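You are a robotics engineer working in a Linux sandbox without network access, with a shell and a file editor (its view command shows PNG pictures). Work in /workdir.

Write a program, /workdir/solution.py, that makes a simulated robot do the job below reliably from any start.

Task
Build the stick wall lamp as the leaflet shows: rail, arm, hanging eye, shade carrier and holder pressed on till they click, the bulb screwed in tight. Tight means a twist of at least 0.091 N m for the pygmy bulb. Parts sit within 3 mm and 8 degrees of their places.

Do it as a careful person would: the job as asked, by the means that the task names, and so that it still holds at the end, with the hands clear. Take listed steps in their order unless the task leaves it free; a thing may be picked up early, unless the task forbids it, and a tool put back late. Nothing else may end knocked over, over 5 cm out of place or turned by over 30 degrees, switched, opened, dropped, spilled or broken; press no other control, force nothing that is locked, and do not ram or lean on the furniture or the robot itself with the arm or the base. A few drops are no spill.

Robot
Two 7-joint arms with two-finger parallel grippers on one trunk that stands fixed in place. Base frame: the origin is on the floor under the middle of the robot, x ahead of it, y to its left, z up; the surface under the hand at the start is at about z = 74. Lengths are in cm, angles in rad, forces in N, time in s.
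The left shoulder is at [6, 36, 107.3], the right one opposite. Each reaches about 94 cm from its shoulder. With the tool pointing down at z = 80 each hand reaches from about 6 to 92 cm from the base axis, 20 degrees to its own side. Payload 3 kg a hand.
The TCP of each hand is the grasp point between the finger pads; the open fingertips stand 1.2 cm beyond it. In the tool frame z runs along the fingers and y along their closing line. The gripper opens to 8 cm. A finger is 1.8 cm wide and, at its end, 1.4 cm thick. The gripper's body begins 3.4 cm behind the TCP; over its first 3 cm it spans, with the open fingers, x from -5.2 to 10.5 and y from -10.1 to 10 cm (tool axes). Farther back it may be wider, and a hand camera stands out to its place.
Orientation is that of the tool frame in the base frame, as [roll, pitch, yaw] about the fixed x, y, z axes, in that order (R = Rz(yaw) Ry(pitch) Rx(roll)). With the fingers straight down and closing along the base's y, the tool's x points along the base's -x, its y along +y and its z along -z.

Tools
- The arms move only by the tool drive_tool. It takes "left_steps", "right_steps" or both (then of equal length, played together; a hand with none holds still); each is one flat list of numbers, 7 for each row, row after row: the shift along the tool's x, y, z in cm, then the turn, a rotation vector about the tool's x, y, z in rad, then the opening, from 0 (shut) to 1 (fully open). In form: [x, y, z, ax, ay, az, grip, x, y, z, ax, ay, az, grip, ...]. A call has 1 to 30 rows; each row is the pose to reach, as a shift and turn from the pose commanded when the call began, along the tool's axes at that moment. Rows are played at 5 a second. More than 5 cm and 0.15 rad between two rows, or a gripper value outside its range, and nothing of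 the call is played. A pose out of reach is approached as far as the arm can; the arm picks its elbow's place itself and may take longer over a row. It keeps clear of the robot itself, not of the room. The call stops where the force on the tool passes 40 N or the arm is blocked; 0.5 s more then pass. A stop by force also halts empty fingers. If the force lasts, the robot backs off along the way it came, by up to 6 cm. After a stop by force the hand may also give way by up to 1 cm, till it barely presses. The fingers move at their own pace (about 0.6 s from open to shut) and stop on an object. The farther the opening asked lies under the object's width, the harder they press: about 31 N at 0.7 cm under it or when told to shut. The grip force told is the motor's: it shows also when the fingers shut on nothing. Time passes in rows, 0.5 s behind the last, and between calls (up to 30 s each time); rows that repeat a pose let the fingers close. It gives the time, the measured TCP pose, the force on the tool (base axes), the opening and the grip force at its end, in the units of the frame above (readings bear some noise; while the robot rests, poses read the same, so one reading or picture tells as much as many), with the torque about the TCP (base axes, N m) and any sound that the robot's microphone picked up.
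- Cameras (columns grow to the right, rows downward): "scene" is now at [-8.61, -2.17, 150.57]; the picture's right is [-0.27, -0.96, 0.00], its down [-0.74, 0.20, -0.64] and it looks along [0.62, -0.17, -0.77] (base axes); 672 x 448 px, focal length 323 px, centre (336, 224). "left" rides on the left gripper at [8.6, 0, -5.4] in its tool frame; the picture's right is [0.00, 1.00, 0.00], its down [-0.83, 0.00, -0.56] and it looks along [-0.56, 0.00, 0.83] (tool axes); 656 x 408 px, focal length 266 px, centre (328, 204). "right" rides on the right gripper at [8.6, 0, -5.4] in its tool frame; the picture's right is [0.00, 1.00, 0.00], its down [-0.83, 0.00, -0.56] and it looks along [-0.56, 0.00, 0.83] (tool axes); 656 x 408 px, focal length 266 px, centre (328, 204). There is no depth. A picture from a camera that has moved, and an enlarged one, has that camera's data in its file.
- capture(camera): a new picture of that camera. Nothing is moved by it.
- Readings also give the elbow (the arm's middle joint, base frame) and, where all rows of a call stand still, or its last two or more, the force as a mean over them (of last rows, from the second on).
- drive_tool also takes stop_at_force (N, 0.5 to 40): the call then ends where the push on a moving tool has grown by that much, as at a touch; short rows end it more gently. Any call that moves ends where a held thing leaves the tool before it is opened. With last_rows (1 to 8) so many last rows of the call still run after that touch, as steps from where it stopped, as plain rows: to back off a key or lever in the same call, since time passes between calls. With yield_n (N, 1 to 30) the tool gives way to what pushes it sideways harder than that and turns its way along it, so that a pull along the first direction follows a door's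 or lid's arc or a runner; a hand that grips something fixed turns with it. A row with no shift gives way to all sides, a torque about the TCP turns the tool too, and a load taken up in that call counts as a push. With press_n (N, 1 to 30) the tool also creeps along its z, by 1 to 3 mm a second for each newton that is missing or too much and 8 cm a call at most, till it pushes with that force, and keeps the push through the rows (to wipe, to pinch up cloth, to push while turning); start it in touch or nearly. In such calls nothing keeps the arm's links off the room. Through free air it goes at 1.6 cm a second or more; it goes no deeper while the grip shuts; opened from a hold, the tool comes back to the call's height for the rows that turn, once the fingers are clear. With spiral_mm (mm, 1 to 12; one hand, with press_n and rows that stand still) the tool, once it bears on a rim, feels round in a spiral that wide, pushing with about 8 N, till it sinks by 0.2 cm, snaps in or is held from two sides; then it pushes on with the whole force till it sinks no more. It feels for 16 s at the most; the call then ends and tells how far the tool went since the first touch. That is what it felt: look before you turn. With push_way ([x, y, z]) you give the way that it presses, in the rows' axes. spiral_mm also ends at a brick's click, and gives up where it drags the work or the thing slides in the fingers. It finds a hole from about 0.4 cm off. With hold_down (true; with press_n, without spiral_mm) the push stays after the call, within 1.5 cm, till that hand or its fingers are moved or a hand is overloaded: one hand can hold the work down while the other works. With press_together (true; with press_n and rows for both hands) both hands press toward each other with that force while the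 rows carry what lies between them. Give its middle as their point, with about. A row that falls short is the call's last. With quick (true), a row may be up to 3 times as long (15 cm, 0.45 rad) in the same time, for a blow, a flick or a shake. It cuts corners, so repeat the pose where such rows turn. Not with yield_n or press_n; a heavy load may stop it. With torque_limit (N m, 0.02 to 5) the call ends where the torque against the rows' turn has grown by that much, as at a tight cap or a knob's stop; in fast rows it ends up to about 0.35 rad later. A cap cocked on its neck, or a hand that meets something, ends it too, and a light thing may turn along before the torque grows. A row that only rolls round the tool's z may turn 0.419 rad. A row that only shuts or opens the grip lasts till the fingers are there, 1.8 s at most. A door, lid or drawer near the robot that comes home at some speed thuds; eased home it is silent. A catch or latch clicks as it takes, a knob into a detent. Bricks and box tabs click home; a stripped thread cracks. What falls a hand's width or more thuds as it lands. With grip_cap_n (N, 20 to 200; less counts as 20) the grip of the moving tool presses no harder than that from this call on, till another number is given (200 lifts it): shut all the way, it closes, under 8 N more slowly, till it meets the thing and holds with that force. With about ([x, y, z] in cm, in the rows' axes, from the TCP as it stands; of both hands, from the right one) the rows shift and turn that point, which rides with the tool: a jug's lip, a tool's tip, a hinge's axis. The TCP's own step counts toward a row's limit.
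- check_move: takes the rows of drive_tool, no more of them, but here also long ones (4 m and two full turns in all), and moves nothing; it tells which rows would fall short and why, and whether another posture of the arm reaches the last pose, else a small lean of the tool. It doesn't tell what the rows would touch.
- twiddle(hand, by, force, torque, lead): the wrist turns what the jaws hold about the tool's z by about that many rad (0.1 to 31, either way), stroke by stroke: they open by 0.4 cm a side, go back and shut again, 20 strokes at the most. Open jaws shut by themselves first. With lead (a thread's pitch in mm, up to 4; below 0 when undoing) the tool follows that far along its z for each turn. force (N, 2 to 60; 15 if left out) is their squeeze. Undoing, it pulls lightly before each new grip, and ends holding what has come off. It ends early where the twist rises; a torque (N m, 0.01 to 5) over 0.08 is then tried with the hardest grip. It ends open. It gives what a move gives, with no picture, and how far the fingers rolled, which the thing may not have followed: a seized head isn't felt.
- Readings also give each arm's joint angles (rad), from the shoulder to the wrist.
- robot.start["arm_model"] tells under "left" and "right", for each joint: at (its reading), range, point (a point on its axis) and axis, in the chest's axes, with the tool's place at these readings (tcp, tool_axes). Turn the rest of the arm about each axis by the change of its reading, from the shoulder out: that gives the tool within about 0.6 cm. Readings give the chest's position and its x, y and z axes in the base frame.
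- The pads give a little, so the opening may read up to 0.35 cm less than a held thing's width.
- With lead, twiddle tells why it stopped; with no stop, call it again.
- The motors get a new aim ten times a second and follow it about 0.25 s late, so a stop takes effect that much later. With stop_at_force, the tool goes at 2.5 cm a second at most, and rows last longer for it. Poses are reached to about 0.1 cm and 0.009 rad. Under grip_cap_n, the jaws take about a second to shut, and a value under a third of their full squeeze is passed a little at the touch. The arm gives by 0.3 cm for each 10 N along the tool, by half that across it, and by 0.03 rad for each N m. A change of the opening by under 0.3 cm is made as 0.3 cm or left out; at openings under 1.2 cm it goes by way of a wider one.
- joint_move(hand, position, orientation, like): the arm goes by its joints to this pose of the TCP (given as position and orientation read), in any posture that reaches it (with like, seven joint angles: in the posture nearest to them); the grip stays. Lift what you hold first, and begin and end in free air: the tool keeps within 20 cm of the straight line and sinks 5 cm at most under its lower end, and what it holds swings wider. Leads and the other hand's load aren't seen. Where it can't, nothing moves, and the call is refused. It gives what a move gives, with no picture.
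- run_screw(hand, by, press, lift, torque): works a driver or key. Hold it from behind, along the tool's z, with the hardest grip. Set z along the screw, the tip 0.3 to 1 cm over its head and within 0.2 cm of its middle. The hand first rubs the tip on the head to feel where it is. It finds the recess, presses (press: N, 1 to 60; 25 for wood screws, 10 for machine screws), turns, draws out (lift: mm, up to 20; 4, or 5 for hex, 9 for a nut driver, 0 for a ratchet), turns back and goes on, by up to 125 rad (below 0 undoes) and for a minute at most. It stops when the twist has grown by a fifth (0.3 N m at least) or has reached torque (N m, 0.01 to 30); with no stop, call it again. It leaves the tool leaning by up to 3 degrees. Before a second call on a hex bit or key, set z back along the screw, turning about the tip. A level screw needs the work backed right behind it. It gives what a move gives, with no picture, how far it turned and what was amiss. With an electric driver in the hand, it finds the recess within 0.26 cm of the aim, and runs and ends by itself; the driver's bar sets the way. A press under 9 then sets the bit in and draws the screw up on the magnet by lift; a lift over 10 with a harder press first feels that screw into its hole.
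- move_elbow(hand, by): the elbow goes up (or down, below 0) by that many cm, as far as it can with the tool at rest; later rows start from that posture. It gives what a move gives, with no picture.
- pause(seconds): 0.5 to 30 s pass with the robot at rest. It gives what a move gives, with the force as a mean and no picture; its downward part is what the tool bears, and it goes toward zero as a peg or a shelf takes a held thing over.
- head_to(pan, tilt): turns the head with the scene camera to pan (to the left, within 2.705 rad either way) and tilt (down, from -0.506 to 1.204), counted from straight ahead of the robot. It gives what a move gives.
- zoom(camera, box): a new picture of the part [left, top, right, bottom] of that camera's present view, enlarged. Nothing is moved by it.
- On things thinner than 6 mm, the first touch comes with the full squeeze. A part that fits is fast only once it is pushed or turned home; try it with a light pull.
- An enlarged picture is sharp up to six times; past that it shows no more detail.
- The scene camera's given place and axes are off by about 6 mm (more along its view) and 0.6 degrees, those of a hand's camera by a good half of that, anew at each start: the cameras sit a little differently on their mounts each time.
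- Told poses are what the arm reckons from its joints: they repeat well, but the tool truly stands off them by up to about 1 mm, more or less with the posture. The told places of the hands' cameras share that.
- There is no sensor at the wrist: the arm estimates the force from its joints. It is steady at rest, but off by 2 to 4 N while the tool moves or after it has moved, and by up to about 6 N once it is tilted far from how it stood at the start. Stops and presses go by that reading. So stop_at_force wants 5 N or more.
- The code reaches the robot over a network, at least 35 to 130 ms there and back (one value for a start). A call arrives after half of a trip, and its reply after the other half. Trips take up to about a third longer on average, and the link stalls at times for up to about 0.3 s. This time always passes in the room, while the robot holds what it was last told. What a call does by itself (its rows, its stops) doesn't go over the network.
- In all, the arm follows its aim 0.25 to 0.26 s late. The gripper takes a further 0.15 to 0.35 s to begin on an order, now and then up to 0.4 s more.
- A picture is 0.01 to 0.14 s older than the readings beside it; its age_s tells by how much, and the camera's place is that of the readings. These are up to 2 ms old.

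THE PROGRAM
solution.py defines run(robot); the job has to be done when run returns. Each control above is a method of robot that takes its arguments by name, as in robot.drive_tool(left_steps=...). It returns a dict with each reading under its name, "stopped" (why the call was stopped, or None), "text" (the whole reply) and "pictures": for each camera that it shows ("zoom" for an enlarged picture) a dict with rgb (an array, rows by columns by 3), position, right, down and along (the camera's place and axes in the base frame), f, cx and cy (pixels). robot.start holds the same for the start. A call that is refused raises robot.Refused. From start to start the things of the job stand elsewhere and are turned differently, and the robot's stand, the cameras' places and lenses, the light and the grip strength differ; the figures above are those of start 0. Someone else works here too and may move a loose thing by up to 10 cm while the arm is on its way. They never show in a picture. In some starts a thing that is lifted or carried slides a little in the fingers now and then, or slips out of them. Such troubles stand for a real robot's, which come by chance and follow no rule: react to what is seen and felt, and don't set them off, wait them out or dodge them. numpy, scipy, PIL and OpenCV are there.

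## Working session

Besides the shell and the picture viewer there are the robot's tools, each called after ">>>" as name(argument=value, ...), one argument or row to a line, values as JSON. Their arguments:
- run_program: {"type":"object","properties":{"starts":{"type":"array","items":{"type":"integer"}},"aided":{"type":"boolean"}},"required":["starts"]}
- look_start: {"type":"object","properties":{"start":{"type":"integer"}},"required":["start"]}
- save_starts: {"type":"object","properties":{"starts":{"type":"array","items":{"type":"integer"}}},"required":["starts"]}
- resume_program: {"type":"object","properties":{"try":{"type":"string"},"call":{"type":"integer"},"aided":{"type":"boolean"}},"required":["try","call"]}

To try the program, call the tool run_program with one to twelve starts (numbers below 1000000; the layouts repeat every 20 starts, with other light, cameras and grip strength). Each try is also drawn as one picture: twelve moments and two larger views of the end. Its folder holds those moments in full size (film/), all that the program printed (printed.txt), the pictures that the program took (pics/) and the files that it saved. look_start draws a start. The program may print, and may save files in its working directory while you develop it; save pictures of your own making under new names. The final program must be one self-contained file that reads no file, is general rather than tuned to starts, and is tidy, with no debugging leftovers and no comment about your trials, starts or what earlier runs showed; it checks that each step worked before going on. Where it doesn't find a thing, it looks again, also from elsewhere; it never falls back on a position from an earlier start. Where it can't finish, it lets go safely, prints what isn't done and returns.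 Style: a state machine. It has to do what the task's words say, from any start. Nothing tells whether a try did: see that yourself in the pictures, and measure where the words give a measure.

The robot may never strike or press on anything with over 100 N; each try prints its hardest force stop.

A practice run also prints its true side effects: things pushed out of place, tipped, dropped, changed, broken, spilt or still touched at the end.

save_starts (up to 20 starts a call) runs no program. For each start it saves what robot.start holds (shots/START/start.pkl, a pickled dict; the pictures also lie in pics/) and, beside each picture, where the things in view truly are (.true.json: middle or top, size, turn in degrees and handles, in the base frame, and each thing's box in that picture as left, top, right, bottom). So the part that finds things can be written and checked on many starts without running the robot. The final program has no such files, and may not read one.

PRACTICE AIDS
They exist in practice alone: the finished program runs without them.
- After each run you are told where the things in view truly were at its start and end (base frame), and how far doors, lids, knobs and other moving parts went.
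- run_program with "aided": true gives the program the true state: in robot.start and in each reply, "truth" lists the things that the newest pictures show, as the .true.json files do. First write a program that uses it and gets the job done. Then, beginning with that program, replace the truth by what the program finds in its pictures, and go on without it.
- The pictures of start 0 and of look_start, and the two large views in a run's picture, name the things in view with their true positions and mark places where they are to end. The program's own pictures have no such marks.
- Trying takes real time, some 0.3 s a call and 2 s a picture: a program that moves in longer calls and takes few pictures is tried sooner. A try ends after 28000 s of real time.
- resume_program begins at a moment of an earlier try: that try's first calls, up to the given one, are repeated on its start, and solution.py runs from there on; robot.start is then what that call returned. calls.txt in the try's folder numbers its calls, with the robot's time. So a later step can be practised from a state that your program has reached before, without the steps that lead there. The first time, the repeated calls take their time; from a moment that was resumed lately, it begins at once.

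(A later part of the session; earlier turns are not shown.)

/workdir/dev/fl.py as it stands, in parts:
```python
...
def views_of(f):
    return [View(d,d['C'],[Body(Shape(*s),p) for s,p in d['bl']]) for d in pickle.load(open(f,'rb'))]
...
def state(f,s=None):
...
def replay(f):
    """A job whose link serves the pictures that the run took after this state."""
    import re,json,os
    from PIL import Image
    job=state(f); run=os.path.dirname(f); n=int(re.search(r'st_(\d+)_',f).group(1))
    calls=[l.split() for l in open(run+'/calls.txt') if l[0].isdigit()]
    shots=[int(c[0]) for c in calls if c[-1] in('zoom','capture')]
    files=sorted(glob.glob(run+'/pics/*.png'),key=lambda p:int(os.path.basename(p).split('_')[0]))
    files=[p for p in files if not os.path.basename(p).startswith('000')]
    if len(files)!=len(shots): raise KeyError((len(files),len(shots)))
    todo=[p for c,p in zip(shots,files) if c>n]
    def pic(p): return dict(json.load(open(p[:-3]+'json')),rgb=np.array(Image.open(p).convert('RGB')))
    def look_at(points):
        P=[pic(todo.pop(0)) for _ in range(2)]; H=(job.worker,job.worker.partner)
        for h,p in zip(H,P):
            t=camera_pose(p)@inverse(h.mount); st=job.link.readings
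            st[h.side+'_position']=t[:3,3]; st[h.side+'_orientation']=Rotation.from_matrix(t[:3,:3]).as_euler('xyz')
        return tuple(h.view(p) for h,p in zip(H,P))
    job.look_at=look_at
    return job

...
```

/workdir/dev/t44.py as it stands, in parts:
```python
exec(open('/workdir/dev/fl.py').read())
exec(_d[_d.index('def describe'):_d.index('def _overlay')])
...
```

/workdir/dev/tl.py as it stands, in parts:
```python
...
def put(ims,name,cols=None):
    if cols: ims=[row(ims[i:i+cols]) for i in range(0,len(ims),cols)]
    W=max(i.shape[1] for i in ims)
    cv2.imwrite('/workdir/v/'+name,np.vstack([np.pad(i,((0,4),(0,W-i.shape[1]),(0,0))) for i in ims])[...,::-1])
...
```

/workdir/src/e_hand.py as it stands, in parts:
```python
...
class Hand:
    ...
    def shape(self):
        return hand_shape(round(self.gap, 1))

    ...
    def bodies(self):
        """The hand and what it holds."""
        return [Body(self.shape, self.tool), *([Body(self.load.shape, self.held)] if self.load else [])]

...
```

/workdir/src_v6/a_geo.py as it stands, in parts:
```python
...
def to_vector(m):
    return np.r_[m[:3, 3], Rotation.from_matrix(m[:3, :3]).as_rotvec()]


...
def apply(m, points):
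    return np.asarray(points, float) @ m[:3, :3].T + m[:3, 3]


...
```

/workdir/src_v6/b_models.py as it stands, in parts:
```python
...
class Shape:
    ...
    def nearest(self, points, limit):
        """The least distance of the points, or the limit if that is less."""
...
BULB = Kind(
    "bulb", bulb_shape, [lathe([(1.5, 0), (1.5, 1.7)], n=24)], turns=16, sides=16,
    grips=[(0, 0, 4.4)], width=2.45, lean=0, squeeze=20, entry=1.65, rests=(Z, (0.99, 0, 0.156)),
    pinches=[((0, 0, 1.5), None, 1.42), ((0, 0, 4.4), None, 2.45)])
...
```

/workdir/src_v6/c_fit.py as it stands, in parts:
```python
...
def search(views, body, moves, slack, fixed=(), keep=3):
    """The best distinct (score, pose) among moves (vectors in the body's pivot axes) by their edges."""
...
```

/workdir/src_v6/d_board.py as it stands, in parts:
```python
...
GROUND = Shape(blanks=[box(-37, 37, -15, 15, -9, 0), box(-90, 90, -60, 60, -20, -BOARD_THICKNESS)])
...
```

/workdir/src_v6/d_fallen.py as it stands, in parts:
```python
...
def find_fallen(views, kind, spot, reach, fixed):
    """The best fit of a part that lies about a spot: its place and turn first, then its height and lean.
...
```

```bash
cd /workdir && cat > dev/t45.py <<'E'
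exec(open('/workdir/dev/fl.py').read())
import re
fs=sorted(glob.glob('runs/062_start83/d*_hunt.pkl'),key=lambda f:int(re.search(r'/d(\d+)',f).group(1)))
fs=[f for f in fs if int(re.search(r'/d(\d+)',f).group(1))>511]
print(fs[:3])
V=views_of(fs[0])
sts=[f for f in glob.glob('runs/062_start83/st_*_7_hunt.pkl')]
job=state(sorted(sts,key=lambda f:int(re.search(r'st_(\d+)',f).group(1)))[0])
put([v.rgb.astype(np.uint8) for v in V],'a.png',2)
ov=overlaps; cnt=[]
def overlaps(b,o):
    r=ov(b,o); cnt.append((r,to_vector(b.pose).round(1).tolist(),round(GROUND.nearest(apply(b.pose, b.shape.wire), 0.1),2))); return r
fit=find_fallen(V,BULB,np.array([43.6,-10.4,-1.9]),3.0,job.scene.bodies())
print(fit); 
for c in cnt[:12]+cnt[-16:]: print(c)
E
python3 dev/t45.py; cat src/c_fit.py; sed -n 1,12p src/d_board.py
```

```text
['runs/062_start83/d580_hunt.pkl', 'runs/062_start83/d602_hunt.pkl', 'runs/062_start83/d623_hunt.pkl']
None
(np.True_, [44.8, -9.9, -2.6, -0.3, -0.7, 2.0], np.float64(-0.8))
(np.True_, [44.8, -9.9, -2.6, 0.5, -0.4, -0.5], np.float64(-0.81))
(np.True_, [44.8, -9.9, -2.6, 0.7, 0.1, -2.0], np.float64(-0.8))
(np.True_, [44.8, -9.9, -2.6, -0.1, -0.7, 1.5], np.float64(-0.81))
(np.True_, [44.8, -9.9, -2.6, 0.8, 0.3, -2.5], np.float64(-0.81))
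(np.True_, [44.8, -9.9, -2.6, 0.7, 0.0, -1.8], np.float64(-0.8))
(np.True_, [44.8, -9.9, -2.6, 0.6, -0.2, -1.3], np.float64(-0.81))
(np.True_, [44.8, -9.9, -2.6, -0.4, -0.7, 2.2], np.float64(-0.81))
(np.True_, [44.8, -9.9, -2.6, 0.3, -0.5, 0.2], np.float64(-0.81))
(np.True_, [44.8, -9.9, -2.6, 0.4, -0.5, 0.0], np.float64(-0.81))
(np.True_, [44.8, -9.9, -2.6, 0.8, 0.4, -2.7], np.float64(-0.81))
(np.True_, [44.4, -9.6, -2.6, -0.7, -0.6, 2.9], np.float64(-0.81))
(np.True_, [44.8, -9.9, -2.6, 0.3, -0.5, 0.2], np.float64(-0.81))
(np.True_, [44.8, -9.9, -2.6, 0.4, -0.5, 0.0], np.float64(-0.81))
(np.True_, [44.8, -9.9, -2.6, 0.8, 0.4, -2.7], np.float64(-0.81))
(np.True_, [44.4, -9.6, -2.6, -0.7, -0.6, 2.9], np.float64(-0.81))
(np.True_, [41.3, -8.6, -2.8, 0.5, -0.1, 0.4], np.float64(-0.99))
(np.True_, [42.8, -9.4, -2.7, 0.6, -0.2, -1.7], np.float64(-0.91))
(np.True_, [41.3, -8.6, -2.8, 0.1, -0.7, 2.7], np.float64(-0.99))
(np.True_, [41.3, -8.6, -2.8, 0.4, 0.4, -1.5], np.float64(-0.99))
(np.True_, [41.3, -8.6, -2.8, 0.4, 0.3, -1.4], np.float64(-0.99))
(np.True_, [40.9, -10.5, -3.1, -0.2, 0.0, -1.2], np.float64(-1.25))
(np.True_, [41.3, -8.6, -2.8, 0.0, -0.7, 2.9], np.float64(-0.99))
(np.True_, [41.3, -8.6, -2.8, 0.5, -0.2, 0.6], np.float64(-0.99))
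(np.True_, [41.3, -8.6, -2.8, 0.5, -0.2, 0.9], np.float64(-0.99))
(np.True_, [41.3, -8.6, -2.8, 0.5, 0.2, -0.9], np.float64(-0.98))
(np.True_, [41.3, -8.6, -2.8, 0.2, -0.6, 2.4], np.float64(-0.99))
(np.True_, [41.3, -8.6, -2.8, 0.1, 0.7, -2.7], np.float64(-0.99))
# ---------------------------------------------------------------------------- fitting shapes to pictures

CHANCE = 0.3        # the share of a shape's edges that may match where it is not
SURE = 0.36         # the share from which it counts as seen
CLEAR = 0.5         # the share from which there is no need to look farther


class View:
    """A picture with the pose of its camera, and the solids that may block the sight."""

    def __init__(self, picture, camera, blockers=()):
        self.rgb = np.asarray(picture["rgb"], np.float32)[..., :3]
        self.f, self.centre = picture["f"], np.array([picture["cx"], picture["cy"]], float)
        self.size = np.array(self.rgb.shape[1::-1])
        self.camera, self.blockers = camera, list(blockers)
        self.play = (0,) * 6
        self._maps = {}

    def project(self, points):
        """Pixel coordinates and depths."""
        q = (points - self.camera[:3, 3]) @ self.camera[:3, :3]
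        depth = np.maximum(q[..., 2], 1e-3)
        return self.centre + self.f * q[..., :2] / depth[..., None], depth

    def cast(self, pixels, z=0.0):
        """Where the rays through these pixels meet a level plane."""
        rays = np.c_[(pixels - self.centre) / self.f, np.ones(len(pixels))] @ self.camera[:3, :3].T
        return self.camera[:3, 3] + rays * ((z - self.camera[2, 3]) / np.minimum(rays[:, 2:], -1e-3))

    def shows(self, pixels, margin=3):
        return ((pixels > margin) & (pixels < self.size - margin)).all(-1)

    @staticmethod
    def sample(image, pixels):
        grid = (pixels.reshape(len(pixels), -1, 2) - 0.5).astype(np.float32)
        out = cv2.remap(image, grid, None, cv2.INTER_LINEAR, borderMode=cv2.BORDER_REPLICATE)
        return out.reshape(pixels.shape[:-1] + image.shape[2:])

    def covered(self, solids, margin):
        """Where convex solids show in the picture."""
        mask = np.zeros(self.rgb.shape[:2], np.uint8)
        for corners in solids:
            pixels, depth = self.project(corners)
            if depth.min() > 1:
                cv2.fillConvexPoly(mask, cv2.convexHull(pixels.astype(np.int32)), 1)
        return cv2.dilate(mask, np.ones((2 * margin + 1,) * 2)) > 0

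    def green(self):
        """Where the picture has the colour of the board."""
        r, g, b = np.moveaxis(np.log(cv2.GaussianBlur(self.rgb, (0, 0), 0.7) + 5), -1, 0)
        return (g - r > 0.08) & (g - b > 0.15) & (g - b < 0.6)

    def edge_maps(self, slack):
        """For twelve directions, how clear an edge lies within slack pixels of each pixel."""
        slack = max(1, round(slack))
        if slack not in self._maps:
            blur = max(1.0, 0.3 * slack)
            image = cv2.GaussianBlur(self.rgb, (0, 0), blur)
            gain = (blur + 1.0) / 8 / (image.mean(2, keepdims=True) + 25)
            gx, gy = (cv2.Sobel(image, cv2.CV_32F, *d) * gain for d in ((1, 0), (0, 1)))
            xx, xy, yy = (gx * gx).mean(2), (gx * gy).mean(2), (gy * gy).mean(2)
            disc = cv2.getStructuringElement(cv2.MORPH_ELLIPSE, (2 * slack + 1,) * 2)
            maps = []
            for t in np.arange(12) * PI / 12:
                c, s = np.float32(np.cos(t)), np.float32(np.sin(t))
                across = c * c * xx + 2 * c * s * xy + s * s * yy
                clear = (across / (xx + yy + 1e-9)) ** 4 * across / (across + 0.06 ** 2)
                maps.append(cv2.GaussianBlur(cv2.dilate(clear, disc), (0, 0), 0.5 * slack))
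            self._maps[slack] = np.array(maps)
        return self._maps[slack]


@dataclass(eq=False)
class Body:
    """A shape at a pose, which a fit may change by about `play` along and about the axes `axes`."""
    shape: Shape
    pose: np.ndarray
    play: tuple = (0, 0, 0, 0, 0, 0)
    axes: np.ndarray = None
    support: float = 0.0
    seen: float = 0.0

    @property
    def evidence(self):
        return (self.support - CHANCE) * self.seen

    def near(self, points, distance):
        return self.shape.nearest(apply(inverse(self.pose), points), distance) < distance

    def pivot(self):
        return self.pose @ pose(self.shape.middle) if self.axes is None else self.axes


def visible_edges(view, body, others):
    """Edge points of a body in a view: places, pixels, normals, pixels per cm and lengths."""
    eye = view.camera[:3, 3]
    shape = body.shape
    index = shape.outline(apply(inverse(body.pose), eye))
    points = apply(body.pose, shape.at[index])
    keep = view.shows(view.project(points)[0]) & (points[:, 2] > -0.02)
    for other in (body, *others, *view.blockers):
        back = inverse(other.pose)
        keep[keep] = ~other.shape.hides(apply(back, points[keep]), apply(back, eye))
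    index, points = index[keep], points[keep]
    pixels, depth = view.project(points)
    run = (view.project(points + 0.01 * shape.along[index] @ body.pose[:3, :3].T)[0] - pixels) / 0.01
    scale = view.f / depth
    length = shape.length[index] * np.linalg.norm(run, axis=1) / scale
    return points, pixels, unit(run[:, ::-1] * (1, -1)), scale, length


def nearest_edges(view, pixels, normals, reach):
    """Offset in pixels and clearness of the best edge along each normal."""
    steps = np.arange(-np.ceil(reach) - 4, np.ceil(reach) + 4.1, 0.5)
    sideways = (normals[:, ::-1] * (1, -1))[:, None, None] * np.linspace(-2, 2, 3)[:, None]
    patch = view.sample(view.rgb, (pixels[:, None] + normals[:, None] * steps[:, None])[:, :, None] + sideways)
    profile = patch.mean(2)
    slope = np.sqrt((ndimage.gaussian_filter1d(profile, 2.0, axis=1, order=1) ** 2).mean(2)) * 2
    contrast = 2 * slope / (profile.mean(2) + 25)
    clear = contrast ** 2 / (contrast ** 2 + 0.05 ** 2)
    peak = (slope >= np.roll(slope, 1, 1)) & (slope > np.roll(slope, -1, 1)) & (np.abs(steps) <= reach)
    merit = peak * clear * contrast ** 0.3 * np.exp(-(steps / reach) ** 2)
    rows, k = np.arange(len(pixels)), merit.argmax(1).clip(1, len(steps) - 2)
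    before, at, after = (slope[rows, k + d] for d in (-1, 0, 1))
    offset = steps[k] + (0.25 * (before - after) / np.minimum(before - 2 * at + after, -1e-6)).clip(-0.5, 0.5)
    return offset, clear[rows, k] * peak[rows, k]


def refine(views, bodies, fixed=(), reaches=(0.15, 0.1, 0.06, 0.05)):
    """Moves the bodies, and the cameras if they have play, till the edges match the pictures."""
    play = np.concatenate([item.play for item in (*bodies, *views)]).astype(float)
    free = play > 0
    total = np.zeros(len(play))
    for reach in reaches:
        rows, misses, weights, owners, lengths, slack = [], [], [], [], [], []
        for (v, view), (b, body) in itertools.product(enumerate(views), enumerate(bodies)):
            others = [o for o in (*bodies, *fixed) if o is not body]
            points, pixels, normals, scale, length = visible_edges(view, body, others)
            if not len(points):
                continue
            offset, clear = nearest_edges(view, pixels, normals, max(1.5, reach * np.median(scale)))
            lever = np.c_[normals, -((pixels - view.centre) / view.f * normals).sum(1)] @ view.camera[:3, :3].T
            row = np.zeros((len(points), len(play)))
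            for column, axes, sign in ((b, body.pivot(), 1), (len(bodies) + v, view.camera, -1)):
                local = lever @ axes[:3, :3]
                row[:, 6 * column:6 * column + 6] = sign * np.c_[local, np.cross(apply(inverse(axes), points), local)]
            rows.append(row[:, free])
            misses.append(offset / scale)
            weights.append(clear)
            lengths.append(length)
            slack.append(np.maximum(0.04, 0.8 / scale))
            owners.append(np.full(len(points), b))
        if not rows:
            break
        rows, misses, weights, owners, lengths, slack = map(
            np.concatenate, (rows, misses, weights, owners, lengths, slack))
        step, left = np.zeros(len(play)), misses
        for _ in range(5):
            w = weights * lengths / 0.03 ** 2 / (1 + (left / (0.35 * reach)) ** 2)
            step[free] = np.linalg.solve(rows.T @ (rows * w[:, None]) + np.diag(play[free] ** -2.0),
                                         rows.T @ (w * misses) - total[free] / play[free] ** 2)
            left = misses - rows @ step[free]
        total += step
        for b, body in enumerate(bodies):
            axes = body.pivot()
            body.pose = axes @ from_vector(step[6 * b:6 * b + 6]) @ inverse(axes) @ body.pose
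            mine = owners == b
            body.seen = lengths[mine].sum()
            body.support = (weights * lengths * np.exp(-(left / slack) ** 2))[mine].sum() / max(body.seen, 1.0)
        for v, view in enumerate(views, len(bodies)):
            view.camera = view.camera @ from_vector(step[6 * v:6 * v + 6])


def search(views, body, moves, slack, fixed=(), keep=3):
    """The best distinct (score, pose) among moves (vectors in the body's pivot axes) by their edges."""
    axes = body.pivot()
    turns = Rotation.from_rotvec(moves[:, 3:]).as_matrix()
    score, least = np.zeros(len(moves)), 0.0
    for view in views:
        points, _, normals, scale, length = visible_edges(view, body, fixed)
        if len(points) < 5:
            continue
        pick = np.searchsorted(np.cumsum(length), (np.arange(200) + 0.5) / 200 * length.sum())
        maps = view.edge_maps(slack * np.median(scale))
        way = np.round(np.arctan2(normals[pick, 1], normals[pick, 0]) / PI * 12).astype(int) % 12
        local = apply(inverse(axes), points[pick]) @ turns.transpose(0, 2, 1) + moves[:, None, :3]
        pixels = view.project(apply(axes, local))[0]
        u, v = np.moveaxis(pixels.clip(0, view.size - 1).astype(int), -1, 0)
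        score += np.where(view.shows(pixels, 0), maps[way, v, u], 0.2).mean(1) * length.sum()
        least += CHANCE * length.sum()
    metric = moves * np.r_[1, 1, 1, [np.linalg.norm(body.shape.high - body.shape.low) / 3] * 3]
    found = []
    while len(found) < keep and score.max() > 0:
        best = score.argmax()
        found.append((score[best] - least, axes @ from_vector(moves[best]) @ inverse(axes) @ body.pose))
        score[np.linalg.norm(metric - metric[best], axis=1) < 2.5 * slack] = 0
    return found


def locate(views, body, ranges, fixed=(), step=0.12):
    """Fits a body that may be off by the given ranges along and about its pivot axes."""
    radius = np.linalg.norm(body.shape.high - body.shape.low) / 2
    while True:
        grids = [span(r, step if k < 3 else step / radius * 1.5) for k, r in enumerate(ranges)]
        if np.prod([len(g) for g in grids]) < 12000:
            break
        step *= 1.15
    starts = search(views, body, lattice(*grids), 0.6 * step, fixed) or [(0, body.pose)]
    trials = [Body(body.shape, start, body.play, body.axes) for _, start in starts]
    for trial in trials:
        refine(views, [trial], fixed, (1.3 * step, 0.12, 0.08, 0.05))
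    enough = 0.6 * max(trial.seen for trial in trials)
    return max(trials, key=lambda trial: trial.support * min(trial.seen, enough))


# ---------------------------------------------------------------------------- the board and what is on it

BOARD = np.array([37.0, 15.0])      # half its length and width
TABLE_Z, BOARD_THICKNESS = 74.0, 1.9
BOARD_RIM = Shape([box(-37, 37, -15, 15, -0.015, 0)], step=0.5)
GROUND = Shape(blanks=[box(-37, 37, -15, 15, -9, 0), box(-90, 90, -60, 60, -20, -BOARD_THICKNESS)])
VOXEL = 0.3


def camera_pose(picture):
    u, _, v = np.linalg.svd(np.array([picture["right"], picture["down"], picture["along"]], float).T)
    m = pose(picture["position"])
```

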